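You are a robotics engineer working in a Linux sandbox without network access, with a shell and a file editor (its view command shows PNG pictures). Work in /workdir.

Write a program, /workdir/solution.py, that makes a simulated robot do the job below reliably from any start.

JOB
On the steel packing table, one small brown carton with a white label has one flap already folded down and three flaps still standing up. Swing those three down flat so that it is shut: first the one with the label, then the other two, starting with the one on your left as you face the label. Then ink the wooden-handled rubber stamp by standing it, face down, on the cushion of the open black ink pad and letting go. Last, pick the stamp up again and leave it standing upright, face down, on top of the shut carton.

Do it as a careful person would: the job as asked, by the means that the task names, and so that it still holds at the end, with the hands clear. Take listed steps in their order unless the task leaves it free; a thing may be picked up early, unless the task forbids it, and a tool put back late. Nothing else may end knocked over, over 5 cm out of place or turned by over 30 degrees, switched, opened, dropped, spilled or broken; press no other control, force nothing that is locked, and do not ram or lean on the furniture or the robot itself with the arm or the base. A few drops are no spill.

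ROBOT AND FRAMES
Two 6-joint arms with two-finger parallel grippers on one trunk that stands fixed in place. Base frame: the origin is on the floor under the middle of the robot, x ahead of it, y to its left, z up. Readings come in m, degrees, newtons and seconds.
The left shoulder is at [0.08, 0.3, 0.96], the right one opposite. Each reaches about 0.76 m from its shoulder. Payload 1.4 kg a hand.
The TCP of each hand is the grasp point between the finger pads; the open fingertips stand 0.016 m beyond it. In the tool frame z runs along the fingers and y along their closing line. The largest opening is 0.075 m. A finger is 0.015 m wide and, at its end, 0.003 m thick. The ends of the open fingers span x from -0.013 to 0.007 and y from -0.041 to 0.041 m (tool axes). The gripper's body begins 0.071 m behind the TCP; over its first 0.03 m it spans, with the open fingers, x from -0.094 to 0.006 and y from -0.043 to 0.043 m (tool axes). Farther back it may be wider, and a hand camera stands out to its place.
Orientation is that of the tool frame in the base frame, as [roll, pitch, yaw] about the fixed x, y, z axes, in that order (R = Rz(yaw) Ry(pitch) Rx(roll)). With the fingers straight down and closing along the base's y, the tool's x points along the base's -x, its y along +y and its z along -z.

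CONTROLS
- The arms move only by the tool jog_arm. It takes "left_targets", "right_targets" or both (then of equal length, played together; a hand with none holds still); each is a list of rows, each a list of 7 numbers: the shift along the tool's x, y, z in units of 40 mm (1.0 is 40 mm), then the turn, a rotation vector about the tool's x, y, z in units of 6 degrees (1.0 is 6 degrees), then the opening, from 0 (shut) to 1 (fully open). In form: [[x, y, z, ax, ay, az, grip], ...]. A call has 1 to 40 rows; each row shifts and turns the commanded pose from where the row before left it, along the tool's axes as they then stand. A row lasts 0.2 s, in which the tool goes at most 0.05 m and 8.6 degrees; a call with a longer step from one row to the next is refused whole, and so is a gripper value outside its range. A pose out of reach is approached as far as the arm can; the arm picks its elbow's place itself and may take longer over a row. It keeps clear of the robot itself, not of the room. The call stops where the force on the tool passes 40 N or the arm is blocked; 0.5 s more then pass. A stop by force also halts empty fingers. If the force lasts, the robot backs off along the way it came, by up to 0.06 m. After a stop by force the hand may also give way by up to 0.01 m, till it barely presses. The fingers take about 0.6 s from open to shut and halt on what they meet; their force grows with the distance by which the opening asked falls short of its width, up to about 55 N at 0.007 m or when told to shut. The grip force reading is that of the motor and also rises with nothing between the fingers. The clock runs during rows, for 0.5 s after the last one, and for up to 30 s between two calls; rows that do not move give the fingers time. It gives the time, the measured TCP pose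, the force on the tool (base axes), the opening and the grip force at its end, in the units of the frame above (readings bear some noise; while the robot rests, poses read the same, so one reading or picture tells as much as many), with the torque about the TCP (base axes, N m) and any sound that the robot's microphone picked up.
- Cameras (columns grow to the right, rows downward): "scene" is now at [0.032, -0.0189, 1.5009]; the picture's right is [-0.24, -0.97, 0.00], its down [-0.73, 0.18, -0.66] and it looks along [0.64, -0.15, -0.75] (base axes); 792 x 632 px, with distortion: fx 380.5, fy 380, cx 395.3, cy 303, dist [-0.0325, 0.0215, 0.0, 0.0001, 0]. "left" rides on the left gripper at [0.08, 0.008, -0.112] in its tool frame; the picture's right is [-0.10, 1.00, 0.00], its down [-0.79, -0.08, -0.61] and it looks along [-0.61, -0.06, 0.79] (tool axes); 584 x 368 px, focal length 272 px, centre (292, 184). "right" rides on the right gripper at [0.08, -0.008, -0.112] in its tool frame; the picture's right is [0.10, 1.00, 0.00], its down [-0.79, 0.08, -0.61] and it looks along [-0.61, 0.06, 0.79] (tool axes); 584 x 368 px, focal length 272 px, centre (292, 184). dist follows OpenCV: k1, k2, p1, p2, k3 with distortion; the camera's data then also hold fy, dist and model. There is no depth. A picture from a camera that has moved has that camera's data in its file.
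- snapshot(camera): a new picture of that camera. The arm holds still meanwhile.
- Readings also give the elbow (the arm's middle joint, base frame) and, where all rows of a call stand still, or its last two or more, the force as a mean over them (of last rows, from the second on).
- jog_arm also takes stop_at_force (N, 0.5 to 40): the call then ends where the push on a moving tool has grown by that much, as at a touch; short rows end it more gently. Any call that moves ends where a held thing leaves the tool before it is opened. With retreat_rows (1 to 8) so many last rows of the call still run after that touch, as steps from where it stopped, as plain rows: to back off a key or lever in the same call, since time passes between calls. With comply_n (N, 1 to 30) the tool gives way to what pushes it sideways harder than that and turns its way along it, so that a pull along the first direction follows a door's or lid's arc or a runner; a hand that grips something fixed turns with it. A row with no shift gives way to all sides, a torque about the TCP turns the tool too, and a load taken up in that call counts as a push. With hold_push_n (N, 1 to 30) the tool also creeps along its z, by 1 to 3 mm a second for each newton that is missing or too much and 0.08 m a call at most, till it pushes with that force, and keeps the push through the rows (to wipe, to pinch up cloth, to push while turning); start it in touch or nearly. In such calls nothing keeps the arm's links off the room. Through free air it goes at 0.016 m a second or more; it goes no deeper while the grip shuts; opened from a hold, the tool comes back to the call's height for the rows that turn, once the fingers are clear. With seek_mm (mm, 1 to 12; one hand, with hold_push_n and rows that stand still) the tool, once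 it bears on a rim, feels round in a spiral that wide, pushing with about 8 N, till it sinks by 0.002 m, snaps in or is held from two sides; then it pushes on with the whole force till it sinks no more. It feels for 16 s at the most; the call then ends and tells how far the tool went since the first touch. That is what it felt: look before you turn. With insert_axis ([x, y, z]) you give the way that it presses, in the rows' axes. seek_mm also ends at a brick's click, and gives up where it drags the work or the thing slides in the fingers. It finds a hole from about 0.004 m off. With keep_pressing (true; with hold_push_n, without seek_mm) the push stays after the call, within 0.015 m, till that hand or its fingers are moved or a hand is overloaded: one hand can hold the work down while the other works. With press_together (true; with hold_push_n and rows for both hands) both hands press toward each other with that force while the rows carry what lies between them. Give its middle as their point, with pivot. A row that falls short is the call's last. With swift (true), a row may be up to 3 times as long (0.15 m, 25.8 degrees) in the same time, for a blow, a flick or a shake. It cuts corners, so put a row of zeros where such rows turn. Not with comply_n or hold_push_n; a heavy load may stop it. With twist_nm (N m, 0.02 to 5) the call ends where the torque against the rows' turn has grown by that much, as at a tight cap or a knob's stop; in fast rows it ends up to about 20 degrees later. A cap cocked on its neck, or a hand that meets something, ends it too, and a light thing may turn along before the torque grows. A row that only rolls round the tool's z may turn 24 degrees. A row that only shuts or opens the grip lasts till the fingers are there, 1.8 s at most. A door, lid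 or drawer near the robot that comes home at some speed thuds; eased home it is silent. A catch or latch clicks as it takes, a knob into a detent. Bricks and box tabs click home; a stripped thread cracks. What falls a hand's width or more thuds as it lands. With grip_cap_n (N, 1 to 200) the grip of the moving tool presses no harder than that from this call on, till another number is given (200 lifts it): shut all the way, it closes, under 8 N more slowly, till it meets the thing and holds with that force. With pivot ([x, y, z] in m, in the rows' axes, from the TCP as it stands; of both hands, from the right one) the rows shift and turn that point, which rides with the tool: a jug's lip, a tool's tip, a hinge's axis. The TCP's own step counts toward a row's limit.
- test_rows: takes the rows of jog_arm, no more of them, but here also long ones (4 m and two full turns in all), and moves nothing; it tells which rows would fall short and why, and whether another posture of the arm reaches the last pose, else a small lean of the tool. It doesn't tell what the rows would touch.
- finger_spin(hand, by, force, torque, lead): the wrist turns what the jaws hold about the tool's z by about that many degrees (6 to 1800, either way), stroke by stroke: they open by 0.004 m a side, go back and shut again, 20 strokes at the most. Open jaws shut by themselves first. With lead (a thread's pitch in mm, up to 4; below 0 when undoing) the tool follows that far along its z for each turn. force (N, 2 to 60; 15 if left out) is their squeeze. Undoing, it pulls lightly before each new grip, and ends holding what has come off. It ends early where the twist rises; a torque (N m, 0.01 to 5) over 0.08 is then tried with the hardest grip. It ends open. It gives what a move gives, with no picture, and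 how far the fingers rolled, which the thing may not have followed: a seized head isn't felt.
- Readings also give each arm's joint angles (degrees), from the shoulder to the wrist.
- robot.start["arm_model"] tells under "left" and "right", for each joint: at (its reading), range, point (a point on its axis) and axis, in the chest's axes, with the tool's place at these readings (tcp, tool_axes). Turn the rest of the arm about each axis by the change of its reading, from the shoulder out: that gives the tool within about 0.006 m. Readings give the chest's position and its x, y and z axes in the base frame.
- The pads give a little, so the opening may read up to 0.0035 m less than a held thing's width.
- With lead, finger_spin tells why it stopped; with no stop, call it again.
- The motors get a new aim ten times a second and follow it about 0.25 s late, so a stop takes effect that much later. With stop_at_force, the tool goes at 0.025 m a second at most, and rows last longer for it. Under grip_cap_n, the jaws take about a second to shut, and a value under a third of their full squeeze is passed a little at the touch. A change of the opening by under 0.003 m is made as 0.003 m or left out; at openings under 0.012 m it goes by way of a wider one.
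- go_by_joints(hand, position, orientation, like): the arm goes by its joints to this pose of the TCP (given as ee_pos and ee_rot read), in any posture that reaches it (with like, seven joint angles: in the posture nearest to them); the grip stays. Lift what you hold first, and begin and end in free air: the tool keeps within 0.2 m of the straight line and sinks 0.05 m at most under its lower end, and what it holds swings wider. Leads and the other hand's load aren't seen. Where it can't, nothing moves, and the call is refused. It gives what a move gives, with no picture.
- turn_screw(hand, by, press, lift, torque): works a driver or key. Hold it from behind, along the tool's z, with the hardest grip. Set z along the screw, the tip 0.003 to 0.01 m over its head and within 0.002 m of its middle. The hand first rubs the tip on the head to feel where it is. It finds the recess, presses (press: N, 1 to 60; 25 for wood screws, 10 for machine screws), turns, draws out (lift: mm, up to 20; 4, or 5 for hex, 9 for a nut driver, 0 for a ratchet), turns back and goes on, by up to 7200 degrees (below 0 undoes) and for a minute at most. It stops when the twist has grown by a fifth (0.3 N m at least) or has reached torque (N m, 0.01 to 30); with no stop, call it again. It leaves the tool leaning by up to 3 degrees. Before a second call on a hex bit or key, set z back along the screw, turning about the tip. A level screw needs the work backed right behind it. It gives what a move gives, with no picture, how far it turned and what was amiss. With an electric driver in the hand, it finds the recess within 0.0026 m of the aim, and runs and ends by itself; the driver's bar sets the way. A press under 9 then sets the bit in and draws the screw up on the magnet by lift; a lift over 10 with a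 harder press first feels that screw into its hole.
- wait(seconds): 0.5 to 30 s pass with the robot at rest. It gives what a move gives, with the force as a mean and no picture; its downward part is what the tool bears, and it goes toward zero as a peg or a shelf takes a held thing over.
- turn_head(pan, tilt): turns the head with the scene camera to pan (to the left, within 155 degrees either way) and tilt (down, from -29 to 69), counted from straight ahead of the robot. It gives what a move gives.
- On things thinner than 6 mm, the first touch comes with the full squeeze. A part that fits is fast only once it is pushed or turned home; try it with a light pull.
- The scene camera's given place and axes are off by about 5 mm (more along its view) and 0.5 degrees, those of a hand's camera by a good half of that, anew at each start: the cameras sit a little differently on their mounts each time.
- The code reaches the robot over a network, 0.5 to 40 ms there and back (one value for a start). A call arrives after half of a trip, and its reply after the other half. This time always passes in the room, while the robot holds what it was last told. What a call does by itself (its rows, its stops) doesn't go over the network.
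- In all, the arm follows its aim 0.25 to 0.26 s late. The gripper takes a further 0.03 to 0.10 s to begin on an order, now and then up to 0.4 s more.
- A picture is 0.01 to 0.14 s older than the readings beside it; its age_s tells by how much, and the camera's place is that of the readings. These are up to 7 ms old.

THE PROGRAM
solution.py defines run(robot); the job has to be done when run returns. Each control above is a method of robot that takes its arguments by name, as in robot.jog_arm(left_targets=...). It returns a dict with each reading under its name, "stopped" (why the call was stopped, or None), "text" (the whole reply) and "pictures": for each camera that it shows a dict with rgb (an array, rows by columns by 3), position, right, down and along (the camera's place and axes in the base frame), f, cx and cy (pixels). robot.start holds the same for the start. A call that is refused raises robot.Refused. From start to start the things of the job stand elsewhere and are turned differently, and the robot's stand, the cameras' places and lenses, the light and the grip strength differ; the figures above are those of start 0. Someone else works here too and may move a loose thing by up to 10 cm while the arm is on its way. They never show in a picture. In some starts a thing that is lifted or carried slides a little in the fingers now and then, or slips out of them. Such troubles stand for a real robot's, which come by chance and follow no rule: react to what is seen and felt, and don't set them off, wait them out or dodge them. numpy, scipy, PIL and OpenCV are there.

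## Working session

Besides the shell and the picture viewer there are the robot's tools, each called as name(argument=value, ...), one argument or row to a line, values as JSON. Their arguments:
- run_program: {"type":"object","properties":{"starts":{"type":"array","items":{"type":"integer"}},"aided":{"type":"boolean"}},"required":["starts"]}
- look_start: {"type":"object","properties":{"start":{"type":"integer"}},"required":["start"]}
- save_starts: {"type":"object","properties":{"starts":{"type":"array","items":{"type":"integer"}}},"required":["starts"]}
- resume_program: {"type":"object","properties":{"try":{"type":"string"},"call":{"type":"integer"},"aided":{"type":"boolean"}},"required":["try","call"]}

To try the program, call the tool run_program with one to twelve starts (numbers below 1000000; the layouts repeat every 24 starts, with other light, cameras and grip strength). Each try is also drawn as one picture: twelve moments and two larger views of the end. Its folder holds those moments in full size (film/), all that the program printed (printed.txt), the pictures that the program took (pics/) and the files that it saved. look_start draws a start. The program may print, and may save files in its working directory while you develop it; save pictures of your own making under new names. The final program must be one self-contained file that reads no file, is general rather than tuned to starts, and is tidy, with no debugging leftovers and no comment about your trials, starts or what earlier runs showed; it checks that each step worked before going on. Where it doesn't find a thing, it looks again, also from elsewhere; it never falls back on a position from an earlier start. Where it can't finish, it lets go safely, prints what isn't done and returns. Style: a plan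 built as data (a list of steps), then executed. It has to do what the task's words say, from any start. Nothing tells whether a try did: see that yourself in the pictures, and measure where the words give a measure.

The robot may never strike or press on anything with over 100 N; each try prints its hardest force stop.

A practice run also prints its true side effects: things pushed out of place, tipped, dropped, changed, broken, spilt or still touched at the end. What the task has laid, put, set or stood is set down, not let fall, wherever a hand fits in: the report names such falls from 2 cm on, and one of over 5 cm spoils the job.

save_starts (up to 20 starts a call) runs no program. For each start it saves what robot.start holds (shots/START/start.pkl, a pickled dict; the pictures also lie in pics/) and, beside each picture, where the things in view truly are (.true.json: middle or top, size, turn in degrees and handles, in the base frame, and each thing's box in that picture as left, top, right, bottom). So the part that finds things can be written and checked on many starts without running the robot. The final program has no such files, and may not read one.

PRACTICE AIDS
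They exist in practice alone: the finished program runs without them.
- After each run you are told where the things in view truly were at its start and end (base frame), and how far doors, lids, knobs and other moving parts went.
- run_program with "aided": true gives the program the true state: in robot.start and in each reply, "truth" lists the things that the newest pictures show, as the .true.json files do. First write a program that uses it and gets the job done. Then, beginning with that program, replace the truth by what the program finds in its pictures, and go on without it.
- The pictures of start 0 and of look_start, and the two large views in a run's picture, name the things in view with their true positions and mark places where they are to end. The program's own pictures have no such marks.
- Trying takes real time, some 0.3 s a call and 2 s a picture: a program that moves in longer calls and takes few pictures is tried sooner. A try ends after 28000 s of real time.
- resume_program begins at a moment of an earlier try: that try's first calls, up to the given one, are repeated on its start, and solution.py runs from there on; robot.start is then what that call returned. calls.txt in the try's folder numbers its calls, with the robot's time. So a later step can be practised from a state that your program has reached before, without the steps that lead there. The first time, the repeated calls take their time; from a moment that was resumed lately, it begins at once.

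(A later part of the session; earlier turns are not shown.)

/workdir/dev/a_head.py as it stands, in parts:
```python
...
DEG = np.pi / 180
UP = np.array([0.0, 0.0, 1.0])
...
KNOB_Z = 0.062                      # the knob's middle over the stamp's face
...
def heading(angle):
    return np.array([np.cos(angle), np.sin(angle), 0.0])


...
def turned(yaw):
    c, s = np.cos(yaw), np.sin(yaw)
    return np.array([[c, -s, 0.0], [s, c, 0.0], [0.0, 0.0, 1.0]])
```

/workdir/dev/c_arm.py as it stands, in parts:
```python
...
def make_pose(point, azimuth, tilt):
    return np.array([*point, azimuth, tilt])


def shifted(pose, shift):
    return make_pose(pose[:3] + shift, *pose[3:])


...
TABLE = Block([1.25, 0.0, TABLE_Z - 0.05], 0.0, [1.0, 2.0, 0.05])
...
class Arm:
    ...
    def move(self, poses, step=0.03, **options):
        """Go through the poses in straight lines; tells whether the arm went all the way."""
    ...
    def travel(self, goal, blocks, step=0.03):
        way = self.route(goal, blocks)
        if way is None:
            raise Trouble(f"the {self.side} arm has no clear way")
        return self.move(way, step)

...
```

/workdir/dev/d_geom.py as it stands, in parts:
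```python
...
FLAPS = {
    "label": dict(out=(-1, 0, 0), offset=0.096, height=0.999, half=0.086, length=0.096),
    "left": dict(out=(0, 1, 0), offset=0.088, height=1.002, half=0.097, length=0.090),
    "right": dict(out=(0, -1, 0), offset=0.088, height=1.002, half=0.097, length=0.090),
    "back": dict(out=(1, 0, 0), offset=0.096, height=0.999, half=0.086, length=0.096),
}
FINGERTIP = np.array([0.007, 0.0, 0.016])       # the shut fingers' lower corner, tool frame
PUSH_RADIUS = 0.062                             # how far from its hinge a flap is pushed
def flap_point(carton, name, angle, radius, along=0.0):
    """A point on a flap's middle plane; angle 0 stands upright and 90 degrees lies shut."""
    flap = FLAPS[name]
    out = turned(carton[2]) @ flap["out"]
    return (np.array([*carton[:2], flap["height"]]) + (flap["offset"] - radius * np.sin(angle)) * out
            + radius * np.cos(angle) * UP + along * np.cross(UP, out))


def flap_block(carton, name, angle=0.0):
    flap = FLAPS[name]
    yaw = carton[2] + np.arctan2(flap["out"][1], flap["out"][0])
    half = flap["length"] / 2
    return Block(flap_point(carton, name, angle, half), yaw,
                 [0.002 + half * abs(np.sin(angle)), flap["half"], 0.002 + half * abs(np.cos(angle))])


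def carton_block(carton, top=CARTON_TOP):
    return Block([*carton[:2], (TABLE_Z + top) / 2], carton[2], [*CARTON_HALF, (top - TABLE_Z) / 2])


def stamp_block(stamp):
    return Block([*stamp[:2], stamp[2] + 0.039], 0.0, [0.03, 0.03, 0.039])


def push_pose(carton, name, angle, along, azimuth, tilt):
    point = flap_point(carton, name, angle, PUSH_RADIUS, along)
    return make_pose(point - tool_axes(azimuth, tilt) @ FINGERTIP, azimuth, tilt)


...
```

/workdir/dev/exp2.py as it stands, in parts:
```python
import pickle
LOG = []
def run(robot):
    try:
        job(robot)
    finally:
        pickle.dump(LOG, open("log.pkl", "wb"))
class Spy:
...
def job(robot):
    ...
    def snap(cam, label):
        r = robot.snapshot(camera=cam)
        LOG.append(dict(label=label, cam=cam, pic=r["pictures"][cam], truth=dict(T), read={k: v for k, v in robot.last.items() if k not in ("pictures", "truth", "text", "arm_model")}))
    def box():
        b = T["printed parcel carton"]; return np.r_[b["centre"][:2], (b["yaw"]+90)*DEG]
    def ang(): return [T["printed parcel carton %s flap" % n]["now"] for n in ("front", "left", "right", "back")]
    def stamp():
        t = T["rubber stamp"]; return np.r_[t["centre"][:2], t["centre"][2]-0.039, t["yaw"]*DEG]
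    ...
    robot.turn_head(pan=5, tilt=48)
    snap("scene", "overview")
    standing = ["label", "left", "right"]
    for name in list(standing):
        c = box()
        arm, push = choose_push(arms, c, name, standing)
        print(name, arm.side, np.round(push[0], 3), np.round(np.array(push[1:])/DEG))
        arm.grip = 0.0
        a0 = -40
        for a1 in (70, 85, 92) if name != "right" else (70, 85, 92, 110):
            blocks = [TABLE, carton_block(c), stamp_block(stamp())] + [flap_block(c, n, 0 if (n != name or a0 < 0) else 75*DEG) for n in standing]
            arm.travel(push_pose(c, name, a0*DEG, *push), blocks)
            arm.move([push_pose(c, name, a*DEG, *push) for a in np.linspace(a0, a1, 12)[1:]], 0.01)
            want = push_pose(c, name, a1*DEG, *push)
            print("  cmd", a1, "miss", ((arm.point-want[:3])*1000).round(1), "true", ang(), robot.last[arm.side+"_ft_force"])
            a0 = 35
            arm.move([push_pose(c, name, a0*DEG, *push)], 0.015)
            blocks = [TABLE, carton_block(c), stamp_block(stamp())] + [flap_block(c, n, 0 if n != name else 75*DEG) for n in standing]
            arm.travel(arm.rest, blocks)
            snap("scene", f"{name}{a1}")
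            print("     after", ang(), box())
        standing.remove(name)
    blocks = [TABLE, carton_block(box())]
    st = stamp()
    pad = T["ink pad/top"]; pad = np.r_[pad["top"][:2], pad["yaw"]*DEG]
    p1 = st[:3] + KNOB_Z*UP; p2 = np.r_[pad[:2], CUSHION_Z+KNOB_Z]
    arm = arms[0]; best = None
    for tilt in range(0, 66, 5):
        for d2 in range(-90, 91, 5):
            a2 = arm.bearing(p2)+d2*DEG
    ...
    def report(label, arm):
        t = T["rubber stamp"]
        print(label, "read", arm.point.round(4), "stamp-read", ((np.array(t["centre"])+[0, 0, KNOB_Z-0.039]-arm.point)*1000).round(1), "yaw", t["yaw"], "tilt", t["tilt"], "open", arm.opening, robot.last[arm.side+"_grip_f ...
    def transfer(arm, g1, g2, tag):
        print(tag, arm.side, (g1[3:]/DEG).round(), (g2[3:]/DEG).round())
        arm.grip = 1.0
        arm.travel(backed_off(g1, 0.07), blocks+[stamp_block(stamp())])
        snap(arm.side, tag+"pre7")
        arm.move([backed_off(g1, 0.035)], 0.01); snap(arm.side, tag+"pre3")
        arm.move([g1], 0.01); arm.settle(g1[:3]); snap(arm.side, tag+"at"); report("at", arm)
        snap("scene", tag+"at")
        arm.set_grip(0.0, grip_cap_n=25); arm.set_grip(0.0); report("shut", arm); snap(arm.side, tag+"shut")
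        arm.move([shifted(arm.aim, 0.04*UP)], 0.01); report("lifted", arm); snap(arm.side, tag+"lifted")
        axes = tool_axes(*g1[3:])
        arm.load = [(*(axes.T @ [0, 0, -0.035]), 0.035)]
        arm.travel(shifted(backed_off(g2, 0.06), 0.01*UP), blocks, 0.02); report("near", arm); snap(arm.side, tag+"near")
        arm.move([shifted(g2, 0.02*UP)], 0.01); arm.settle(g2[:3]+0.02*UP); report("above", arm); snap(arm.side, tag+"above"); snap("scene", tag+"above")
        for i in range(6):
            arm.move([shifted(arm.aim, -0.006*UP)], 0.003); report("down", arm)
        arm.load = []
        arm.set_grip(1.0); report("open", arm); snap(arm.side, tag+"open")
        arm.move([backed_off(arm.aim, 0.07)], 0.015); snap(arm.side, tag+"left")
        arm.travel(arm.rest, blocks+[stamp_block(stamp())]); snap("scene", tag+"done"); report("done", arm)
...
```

run_program(
  starts=[2],
  aided=true,
)

```text
start 2: the program ran to its end; ended at 236 s after 120 calls; force stops 0; side effects: none; picture: runs/004_start2/film.png
truly, at the start (base frame, m): printed parcel carton front flap middle [0.558, -0.039, 1.048], turned to -1.7 degrees (shut 90.0, open -10.0); printed parcel carton left flap middle [0.652, 0.053, 1.049], turned to -0.0 degrees (shut 90.0, open -10.0); printed parcel carton right flap middle [0.66, -0.124, 1.049], turned to -1.0 degrees (shut 90.0, open -10.0); rubber stamp middle [0.591, 0.118, 0.839], turned -137.0 degrees; ink pad top [0.753, 0.263, 0.814], turned -101.0 degrees; printed parcel carton middle [0.656, -0.035, 0.901], turned -88.0 degrees; snack catalogue middle [0.544, 0.429, 0.802], turned -85.0 degrees; snack catalogue middle [0.544, 0.432, 0.807], turned -87.0 degrees; snack catalogue middle [0.544, 0.435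, 0.811], turned -88.0 degrees; long parcel carton left flap middle [0.532, -0.614, 1.049], turned to 1.4 degrees (shut 90.0, open -10.0); ink pad middle [0.789, 0.256, 0.808], turned -101.0 degrees; long parcel carton middle [0.539, -0.701, 0.901], turned -85.0 degrees; printed parcel carton back flap middle [0.703, -0.033, 0.999], turned to 90.0 degrees (shut 90.0, open -10.0)
truly, at the end (base frame, m): printed parcel carton front flap middle [0.608, -0.055, 0.999], turned to 90.2 degrees (shut 90.0, open -10.0); printed parcel carton left flap middle [0.65, -0.009, 1.002], turned to 90.1 degrees (shut 90.0, open -10.0); printed parcel carton right flap middle [0.659, -0.091, 1.004], turned to 88.1 degrees (shut 90.0, open -10.0); rubber stamp middle [0.612, -0.019, 1.042], turned -127.0 degrees; ink pad top [0.753, 0.263, 0.814], turned -101.0 degrees; printed parcel carton middle [0.655, -0.05, 0.901], turned -84.0 degrees; long parcel carton front flap middle [0.429, -0.71, 1.047], turned to -10.0 degrees (shut 90.0, open -10.0); long parcel carton left flap middle [0.532, -0.614, 1.049], turned to 1.4 degrees (shut 90.0, open -10.0); long parcel carton middle [0.539, -0.701, 0.901], turned -85.0 degrees; snack catalogue middle [0.544, 0.435, 0.811], turned -88.0 degrees; snack catalogue middle [0.544, 0.432, 0.807], turned -87.0 degrees; chocolate bar middle [0.48, 0.79, 0.807], turned 0.0 degrees; snack catalogue middle [0.544, 0.429, 0.802], turned -85.0 degrees
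truly, parts that move: printed parcel carton front flap turns from 90 (shut) to -10 (open) degrees: -1.7 at the start, -1.7 to 90.2 on the way, 90.2 at the end; printed parcel carton left flap turns from 90 (shut) to -10 (open) degrees: -0 at the start, -0 to 90.2 on the way, 90.1 at the end; printed parcel carton right flap turns from 90 (shut) to -10 (open) degrees: -1 at the start, -1 to 88.2 on the way, 88.1 at the end; long parcel carton left flap turns from 90 (shut) to -10 (open) degrees: 1.4 at the start, 1.4 to 1.4 on the way, 1.4 at the end; printed parcel carton back flap turns from 90 (shut) to -10 (open) degrees: 90 at the start, 90 to 90.1 on the way, 90.1 at the end; rice cracker case front flap turns from 90 (shut) to -10 (open) degrees: 97.2 at the start, 97.2 to 97.2 on the way, 97.2 at the end; rice cracker case right flap turns from 90 (shut) to -10 (open) degrees: 26.9 at the start, 26.9 to 26.9 on the way, 26.9 at the end; rice cracker case left flap turns from 90 (shut) to -10 (open) degrees: -43.9 at the start, -43.9 to -43.9 on the way, -43.9 at the end
] aim-read [ 1.4  2.5 -7.7]
down read [0.7579 0.2628 0.8779] stamp-read [-4.9 -5.8 -0.9] yaw -101.0 tilt 2 open 0.0289 23.0 [0.8, -1.2, 2.0] aim-read [ -1.1   2.6 -12.9]
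down read [0.7598 0.2625 0.8778] stamp-read [-3.8 -5.5 -0.8] yaw -101.0 tilt 3 open 0.0289 23.3 [-0.1, -0.1, 2.6] aim-read [ -3.    2.9 -18.8]
open read [0.7571 0.2623 0.8665] stamp-read [-0.1 -6.3  9.5] yaw -101.0 tilt 0 open 0.0749 0.1 [-5.5, 0.1, 0.1] aim-read [-0.3  3.1 -7.5]
done read [0.1982 0.5428 0.9964] stamp-read [ 558.8 -286.8 -120.4] yaw -101.0 tilt 0 open 0.0749 0.2 [-1.6, -3.1, -2.8] aim-read [ 1.9 -0.1  3.6]
top_ left [-4. 65.] [-29.  65.]
at read [0.7564 0.2567 0.8764] stamp-read [ 0.6 -0.7 -0.4] yaw -101.0 tilt 0 open 0.0749 0.0 [-7.4, 0.8, 1.2] aim-read [ 1.5 -2.4 -5.8]
shut read [0.7575 0.2554 0.8772] stamp-read [-1.5 -2.4 -1.2] yaw -101.0 tilt 0 open 0.0293 22.1 [-8.2, 1.3, 0.4] aim-read [ 0.4 -1.1 -6.6]
lifted read [0.754  0.2558 0.8899] stamp-read [-2.  -1.8 -2.9] yaw -101.0 tilt 3 open 0.0293 21.9 [-2.5, -0.4, -3.7] aim-read [ 3.9 -1.5 20.7]
near read [0.5626 0.0179 1.0919] stamp-read [-1.6 -6.9 -1.9] yaw -127.0 tilt 2 open 0.0293 21.9 [7.1, -2.4, 3.4] aim-read [ 0.5 -0.7  8.5]
above read [ 0.6111 -0.0093  1.0859] stamp-read [-2.1 -8.7 -1.9] yaw -127.0 tilt 1 open 0.0293 22.0 [-8.5, 4.4, -5.3] aim-read [ 3.1 -2.2  0.7]
down read [ 0.6111 -0.0095  1.0827] stamp-read [-2.1 -8.5 -1.7] yaw -127.0 tilt 1 open 0.0293 21.6 [0.9, -0.2, 2.4] aim-read [ 3.1 -2.  -2.1]
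down read [ 0.612  -0.0093  1.072 ] stamp-read [-3.  -8.7 -2. ] yaw -127.0 tilt 2 open 0.0293 21.7 [4.3, -2.2, 2.4] aim-read [ 2.2 -2.2  2.6]
down read [ 0.6135 -0.0106  1.0678] stamp-read [-2.5 -8.4 -1.8] yaw -127.0 tilt 1 open 0.0293 22.0 [6.4, -3.2, 2.8] aim-read [ 0.7 -0.9  0.8]
down read [ 0.6136 -0.0107  1.0675] stamp-read [-2.6 -8.3 -2.5] yaw -127.0 tilt 1 open 0.0293 22.0 [9.0, -4.4, 6.2] aim-read [ 0.6 -0.8 -4.9]
down read [ 0.6147 -0.0112  1.067 ] stamp-read [-2.7 -7.8 -1. ] yaw -127.0 tilt 2 open 0.0293 21.5 [5.1, -2.8, 3.9] aim-read [ -0.5  -0.3 -10.4]
down read [ 0.6156 -0.0123  1.0668] stamp-read [-2.6 -7.7 -0.8] yaw -127.0 tilt 3 open 0.0289 21.5 [5.4, -3.1, 3.5] aim-read [ -1.4   0.8 -16.2]
open read [ 0.6141 -0.0114  1.0594] stamp-read [-2.1 -7.6  5.6] yaw -127.0 tilt 0 open 0.0749 0.1 [0.5, -0.1, 0.6] aim-read [ 0.1 -0.1 -8.8]
done read [0.1981 0.5439 0.9985] stamp-read [ 413.9 -562.9   66.5] yaw -127.0 tilt 0 open 0.0749 0.1 [-1.6, -4.0, -3.4] aim-read [ 2.  -1.2  1.5]
[90.2, 90.1, 88.1, 90.1]
```

```bash
cd /workdir; ls runs/004_start2; head -40 runs/004_start2/printed.txt
```

```text
calls.txt
film
film.png
log.pkl
pics
printed.txt
solution.py
label right -0.03 [28. 55.]
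  cmd 70 miss [-2.8  2.  12.3] true [56.5, -0.0, -1.0, 90.0] [1.9, 2.7, 2.8]
     after [58.7, -0.0, -1.0, 90.0] [ 0.656      -0.035       0.03490659]
  cmd 85 miss [-0.5  0.9 11.8] true [71.6, 0.0, -1.0, 90.0] [2.7, 1.9, 2.1]
     after [74.2, 0.0, -1.0, 90.0] [ 0.656      -0.035       0.03490659]
  cmd 92 miss [-0.1  1.6  5.6] true [84.3, 0.0, -1.0, 90.0] [5.8, 3.6, 2.2]
     after [84.3, 0.0, -1.0, 90.0] [ 0.656      -0.035       0.03490659]
left left 0.05 [-30.  55.]
  cmd 70 miss [ 8.9 18.  25.2] true [87.2, 26.3, -1.0, 90.0] [-2.9, 4.6, 1.4]
     after [88.0, 34.1, -1.0, 90.0] [ 0.655      -0.05        0.10471976]
  cmd 85 miss [ 0.6  0.5 10.9] true [89.0, 65.0, -1.0, 90.1] [2.5, -0.9, 5.3]
     after [89.1, 66.0, -1.0, 90.1] [ 0.655      -0.05        0.10471976]
  cmd 92 miss [1.7 0.6 7.7] true [89.4, 76.1, -1.0, 90.1] [3.6, -2.0, 2.6]
     after [89.4, 76.5, -1.0, 90.1] [ 0.655      -0.05        0.10471976]
right right -0.05 [22. 50.]
  cmd 70 miss [ 2.7 -2.5  1.5] true [89.4, 76.5, 66.4, 90.1] [6.6, 1.2, 3.0]
     after [89.4, 76.5, 66.4, 90.1] [ 0.655      -0.05        0.10471976]
  cmd 85 miss [ 5.8 -1.7  7. ] true [89.5, 77.9, 75.7, 90.1] [7.1, 2.8, 4.6]
     after [89.5, 78.0, 75.7, 90.1] [ 0.655      -0.05        0.10471976]
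  cmd 92 miss [5.  0.4 5.1] true [89.8, 87.2, 85.0, 90.1] [10.3, 4.5, 4.2]
     after [89.8, 87.3, 85.0, 90.1] [ 0.655      -0.05        0.10471976]
  cmd 110 miss [ 9.1  3.7 19.6] true [90.2, 90.2, 88.2, 90.1] [6.9, 2.9, 4.5]
     after [90.2, 90.1, 88.1, 90.1] [ 0.655      -0.05        0.10471976]
pad_ left [-29.  60.] [ 7. 60.]
at read [0.5914 0.118  0.8622] stamp-read [-0.4  0.  -0.2] yaw -137.0 tilt 0 open 0.0745 0.0 [0.6, 0.2, 2.7] aim-read [-0.3 -0.1 -5.5]
shut read [0.5915 0.1181 0.862 ] stamp-read [-1.5 -3.1  0. ] yaw -137.0 tilt 0 open 0.0293 23.1 [-0.9, 0.0, 2.3] aim-read [-0.4 -0.2 -5.3]
lifted read [0.5858 0.1205 0.8813] stamp-read [-3.8 -3.5 -1.3] yaw -137.0 tilt 3 open 0.0293 23.0 [-0.4, -0.2, -2.9] aim-read [ 5.3 -2.6 15.4]
near read [0.697  0.2533 0.916 ] stamp-read [-4.  -4.3  0. ] yaw -102.0 tilt 2 open 0.0293 23.6 [-10.0, 1.0, -1.2] aim-read [ 4.4  3.4 -0. ]
above read [0.7529 0.2626 0.8956] stamp-read [-5.9 -5.6 -1.6] yaw -101.0 tilt 2 open 0.0293 23.5 [-9.0, -0.4, -0.8] aim-read [ 3.9  2.8 -0.6]
down read [0.7537 0.2629 0.8927] stamp-read [-5.7 -5.9 -1.7] yaw -101.0 tilt 2 open 0.0293 22.6 [-4.0, 0.2, 0.5] aim-read [ 3.1  2.5 -3.7]
down read [0.7549 0.2629 0.8879] stamp-read [-4.9 -5.9 -0.9] yaw -101.0 tilt 2 open 0.0289 22.8 [-3.1, 0.5, 1.9] aim-read [ 1.9  2.5 -4.9]
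down read [0.7545 0.2631 0.882 ] stamp-read [-5.5 -6.1 -1. ] yaw -101.0 tilt 2 open 0.0289 23.4 [-0.6, -0.9, 1.6] aim-read [ 2.3  2.3 -5. ]
down read [0.7554 0.2629 0.8787] stamp-read [-5.4 -5.9 -1.7] yaw -101.0 tilt 2 open 0.0289 23.3 [5.6, -0.3, 2.3] aim-read [ 1.4  2.5 -7.7]
down read [0.7579 0.2628 0.8779] stamp-read [-4.9 -5.8 -0.9] yaw -101.0 tilt 2 open 0.0289 23.0 [0.8, -1.2, 2.0] aim-read [ -1.1   2.6 -12.9]
down read [0.7598 0.2625 0.8778] stamp-read [-3.8 -5.5 -0.8] yaw -101.0 tilt 3 open 0.0289 23.3 [-0.1, -0.1, 2.6] aim-read [ -3.    2.9 -18.8]
open read [0.7571 0.2623 0.8665] stamp-read [-0.1 -6.3  9.5] yaw -101.0 tilt 0 open 0.0749 0.1 [-5.5, 0.1, 0.1] aim-read [-0.3  3.1 -7.5]
done read [0.1982 0.5428 0.9964] stamp-read [ 558.8 -286.8 -120.4] yaw -101.0 tilt 0 open 0.0749 0.2 [-1.6, -3.1, -2.8] aim-read [ 1.9 -0.1  3.6]
top_ left [-4. 65.] [-29.  65.]
at read [0.7564 0.2567 0.8764] stamp-read [ 0.6 -0.7 -0.4] yaw -101.0 tilt 0 open 0.0749 0.0 [-7.4, 0.8, 1.2] aim-read [ 1.5 -2.4 -5.8]
shut read [0.7575 0.2554 0.8772] stamp-read [-1.5 -2.4 -1.2] yaw -101.0 tilt 0 open 0.0293 22.1 [-8.2, 1.3, 0.4] aim-read [ 0.4 -1.1 -6.6]
```

View /workdir/runs/004_start2/film.png

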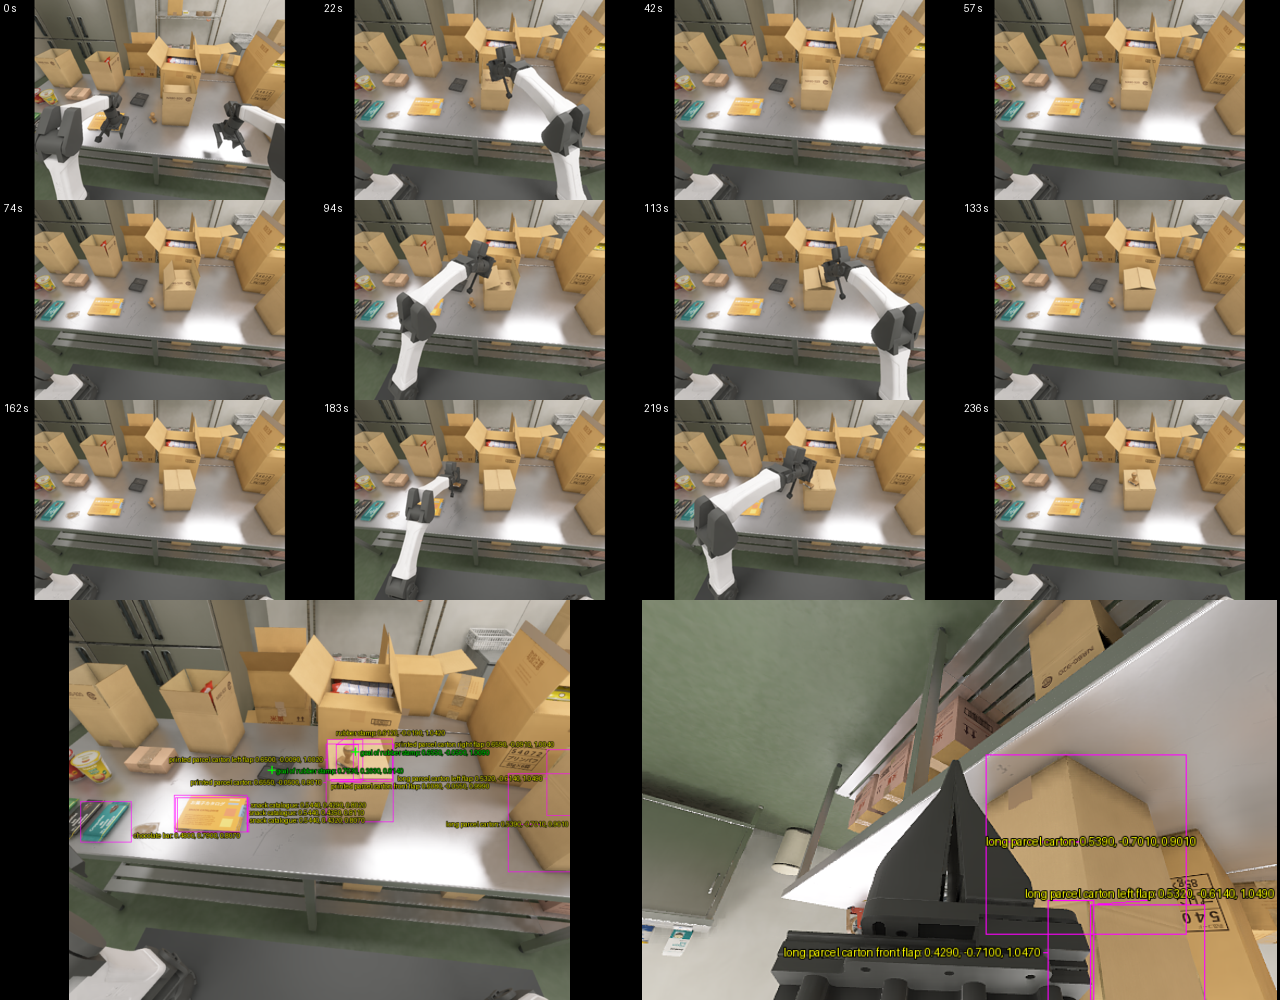

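```bash
cd /workdir/dev; cat > mont.py <<'E'
import numpy as np, cv2
def montage(ims, cols, path, labels=None):
    h=max(i.shape[0] for i in ims); w=max(i.shape[1] for i in ims)
    rows=(len(ims)+cols-1)//cols
    M=np.zeros((rows*h,cols*w,3),np.uint8)
    for k,i in enumerate(ims):
        i=np.ascontiguousarray(i).copy()
        if labels: cv2.putText(i,str(labels[k]),(3,14),0,0.45,(255,0,0),1)
        M[k//cols*h:k//cols*h+i.shape[0],k%cols*w:k%cols*w+i.shape[1]]=i
    cv2.imwrite(path,M[...,::-1])
E
python3 - <<'E'
import pickle
from mont import *
L=pickle.load(open('../runs/004_start2/log.pkl','rb'))
H=[e for e in L if e['cam']!='scene' and e['label'] in ('pad_pre7','pad_pre3','pad_at','pad_shut','pad_near','pad_above','pad_left','top_pre7','top_above')]
montage([e['pic']['rgb'] for e in H],3,'../pics/z.png',[e['label'] for e in H])
S=[e for e in L if e['cam']=='scene' and e['label'] in ('overview','label70','label85','label92','left85','left92','right92','right110','top_done','top_above')]
montage([cv2.resize(e['pic']['rgb'][170:370,360:520],None,fx=2,fy=2,interpolation=cv2.INTER_CUBIC) for e in S],5,'../pics/z2.png',[e['label'] for e in S])
E
```

```text
(no output)
```

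View /workdir/pics/z.png

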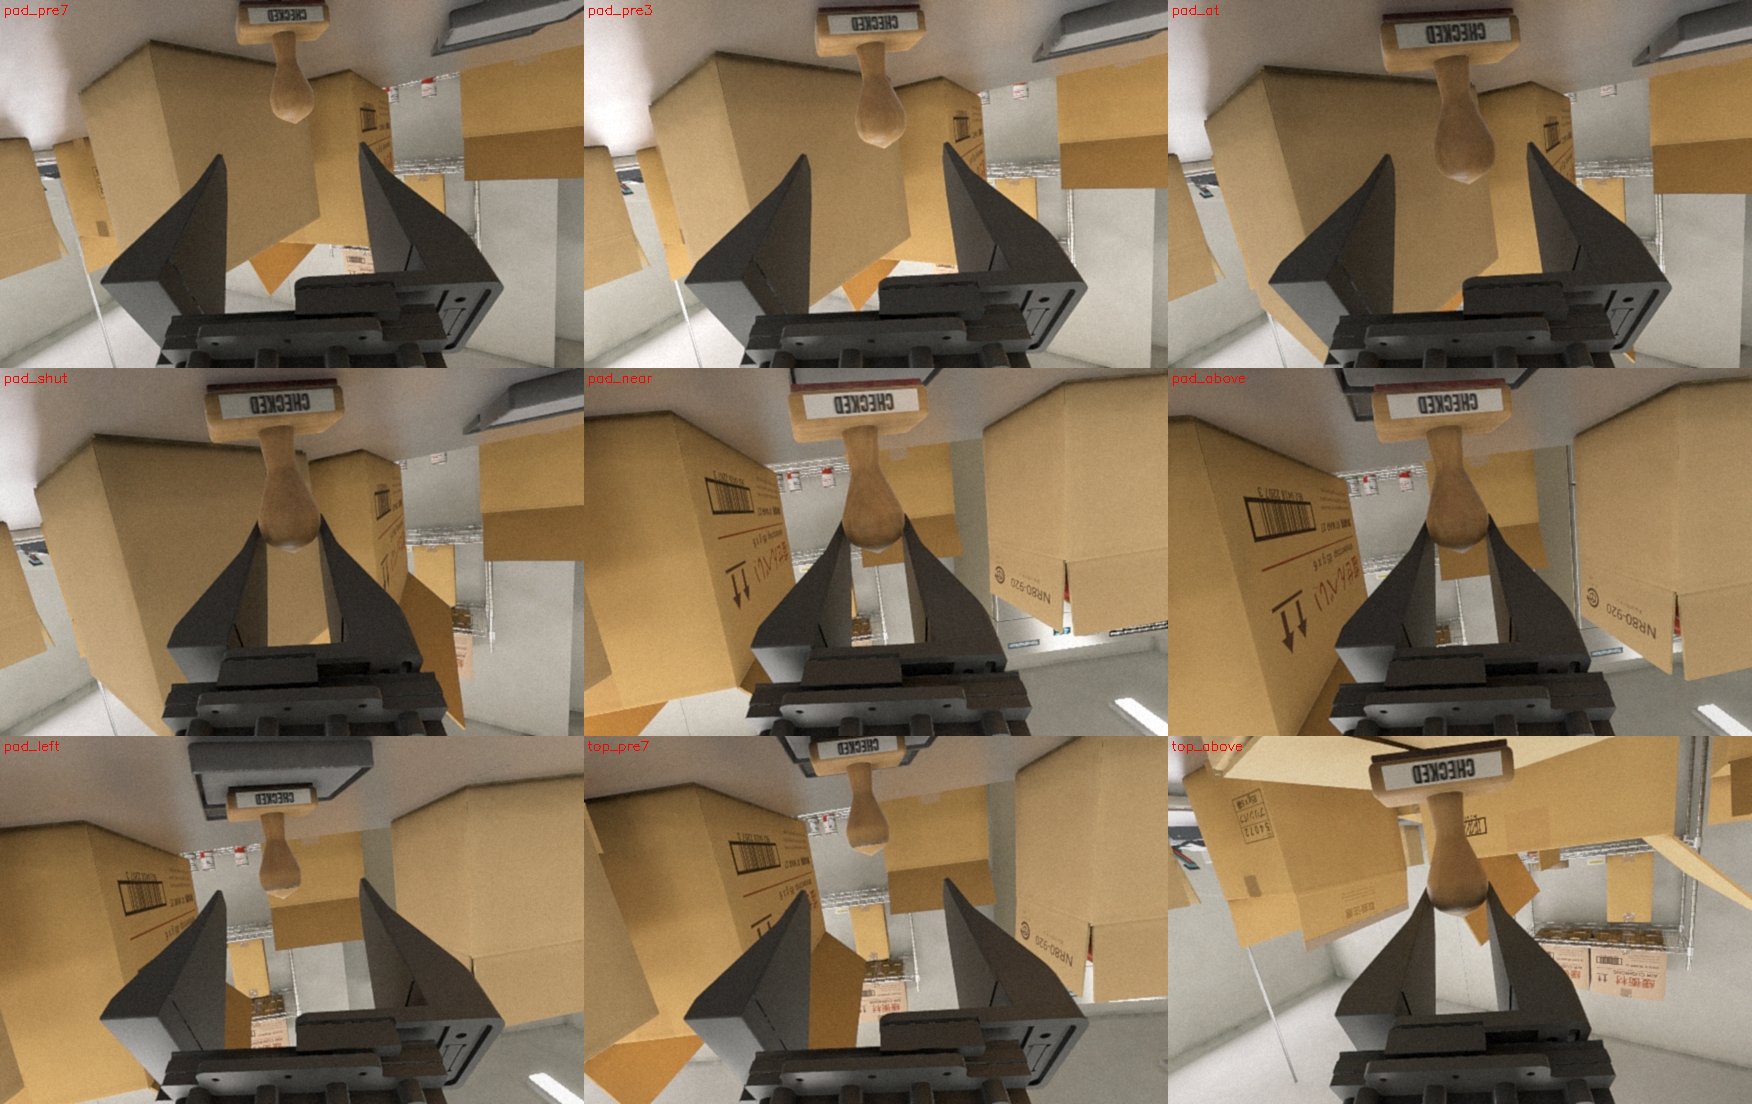

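View /workdir/pics/z2.png

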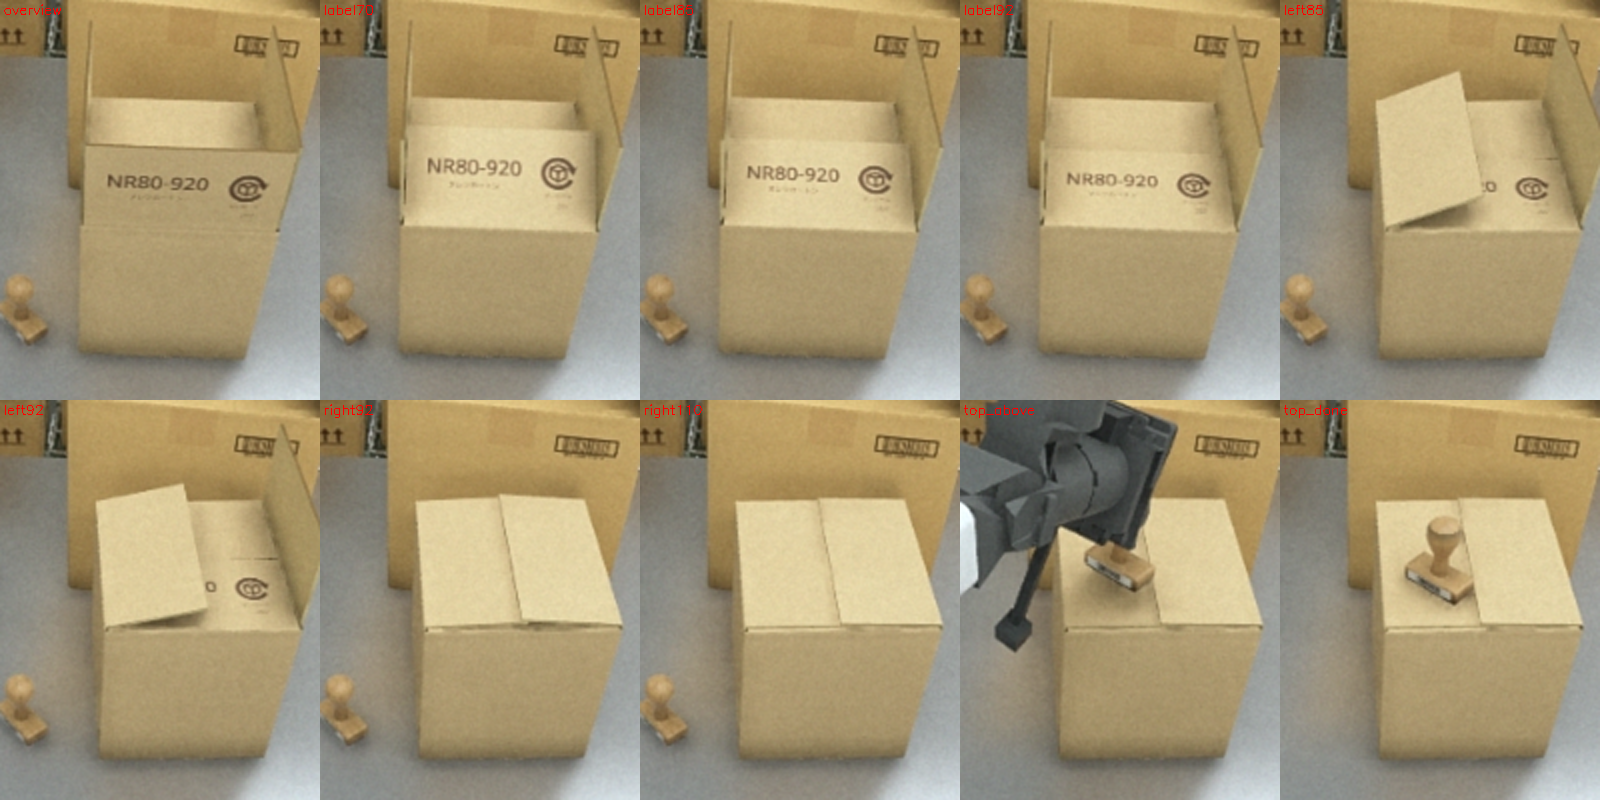

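```bash
cd /workdir/dev
python3 - <<'E'
s=open('exp2.py').read()
a=s.index('        a0 = -40'); b=s.index('        standing.remove(name)')
s=s[:a]+'''        def read_angle():
            tip = arm.point + arm.axes @ FINGERTIP - flap_point(c, name, 0, 0)
            return np.arctan2(tip @ (-turned(c[2]) @ FLAPS[name]["out"]), tip[2])/DEG
        idx = ["label", "left", "right"].index(name)
        a0 = -40
        for a1 in ((78, 93) if name == "label" else (75, 99)):
            blocks = [TABLE, carton_block(c), stamp_block(stamp())] + [flap_block(c, n, 0 if (n != name or a0 < 0) else 75*DEG) for n in standing]
            arm.travel(push_pose(c, name, a0*DEG, *push), blocks)
            if a0 < 0: snap("scene", name+"pre")
            arm.move([push_pose(c, name, a*DEG, *push) for a in np.linspace(a0, a1-12, 12)[1:]], 0.01)
            for k in range(12):
                rest = a1 - ang()[idx]
                want = push_pose(c, name, a1*DEG, *push)
                print("  ", k, "aim-read", ((arm.aim[:3]-arm.point)*1000).round(1), "read %.1f" % read_angle(), "true", ang(), robot.last[arm.side+"_ft_force"])
                if rest < 1.5 or arm.point[2]-arm.aim[2] > 0.028: break
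                arm.move([shifted(arm.aim, -UP*min(0.006, 0.7*rest*DEG*PUSH_RADIUS))], 0.003)
            a0 = 35
            arm.move([make_pose([*arm.aim[:2], 1.08], *arm.aim[3:])], 0.015)
            blocks = [TABLE, carton_block(c), stamp_block(stamp())] + [flap_block(c, n, 0 if n != name else 75*DEG) for n in standing]
            arm.travel(arm.rest, blocks)
            snap("scene", f"{name}{a1}")
            print("     after", ang(), box())
'''+s[b:]
s=s.replace('''LOG = []
''','''LOG = []
import builtins
OUT = open("out.txt", "w")
def print(*a): builtins.print(*a, file=OUT, flush=True)
''')
s=s.replace('''snap(arm.side, tag+"pre3")''','pass').replace('''snap(arm.side, tag+"shut")''','pass').replace('''snap(arm.side, tag+"open")''','pass').replace('''        snap("scene", tag+"at")\n''','')
s=s.replace('''        snap(arm.side, tag+"pre7")\n''','''        snap(arm.side, tag+"pre7"); report("pre", arm)
        g1 = make_pose(stamp()[:3]+KNOB_Z*UP, *g1[3:])\n''')
s=s.replace('''snap(arm.side, tag+"near")''','''snap("scene", tag+"near")''').replace('0.04*UP)], 0.01); report("lifted"','0.05*UP)], 0.01); report("lifted"')
open('exp3.py','w').write(s)
E
cat a_head.py c_arm.py d_geom.py exp3.py > ../solution.py
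```

```text
(no output)
```

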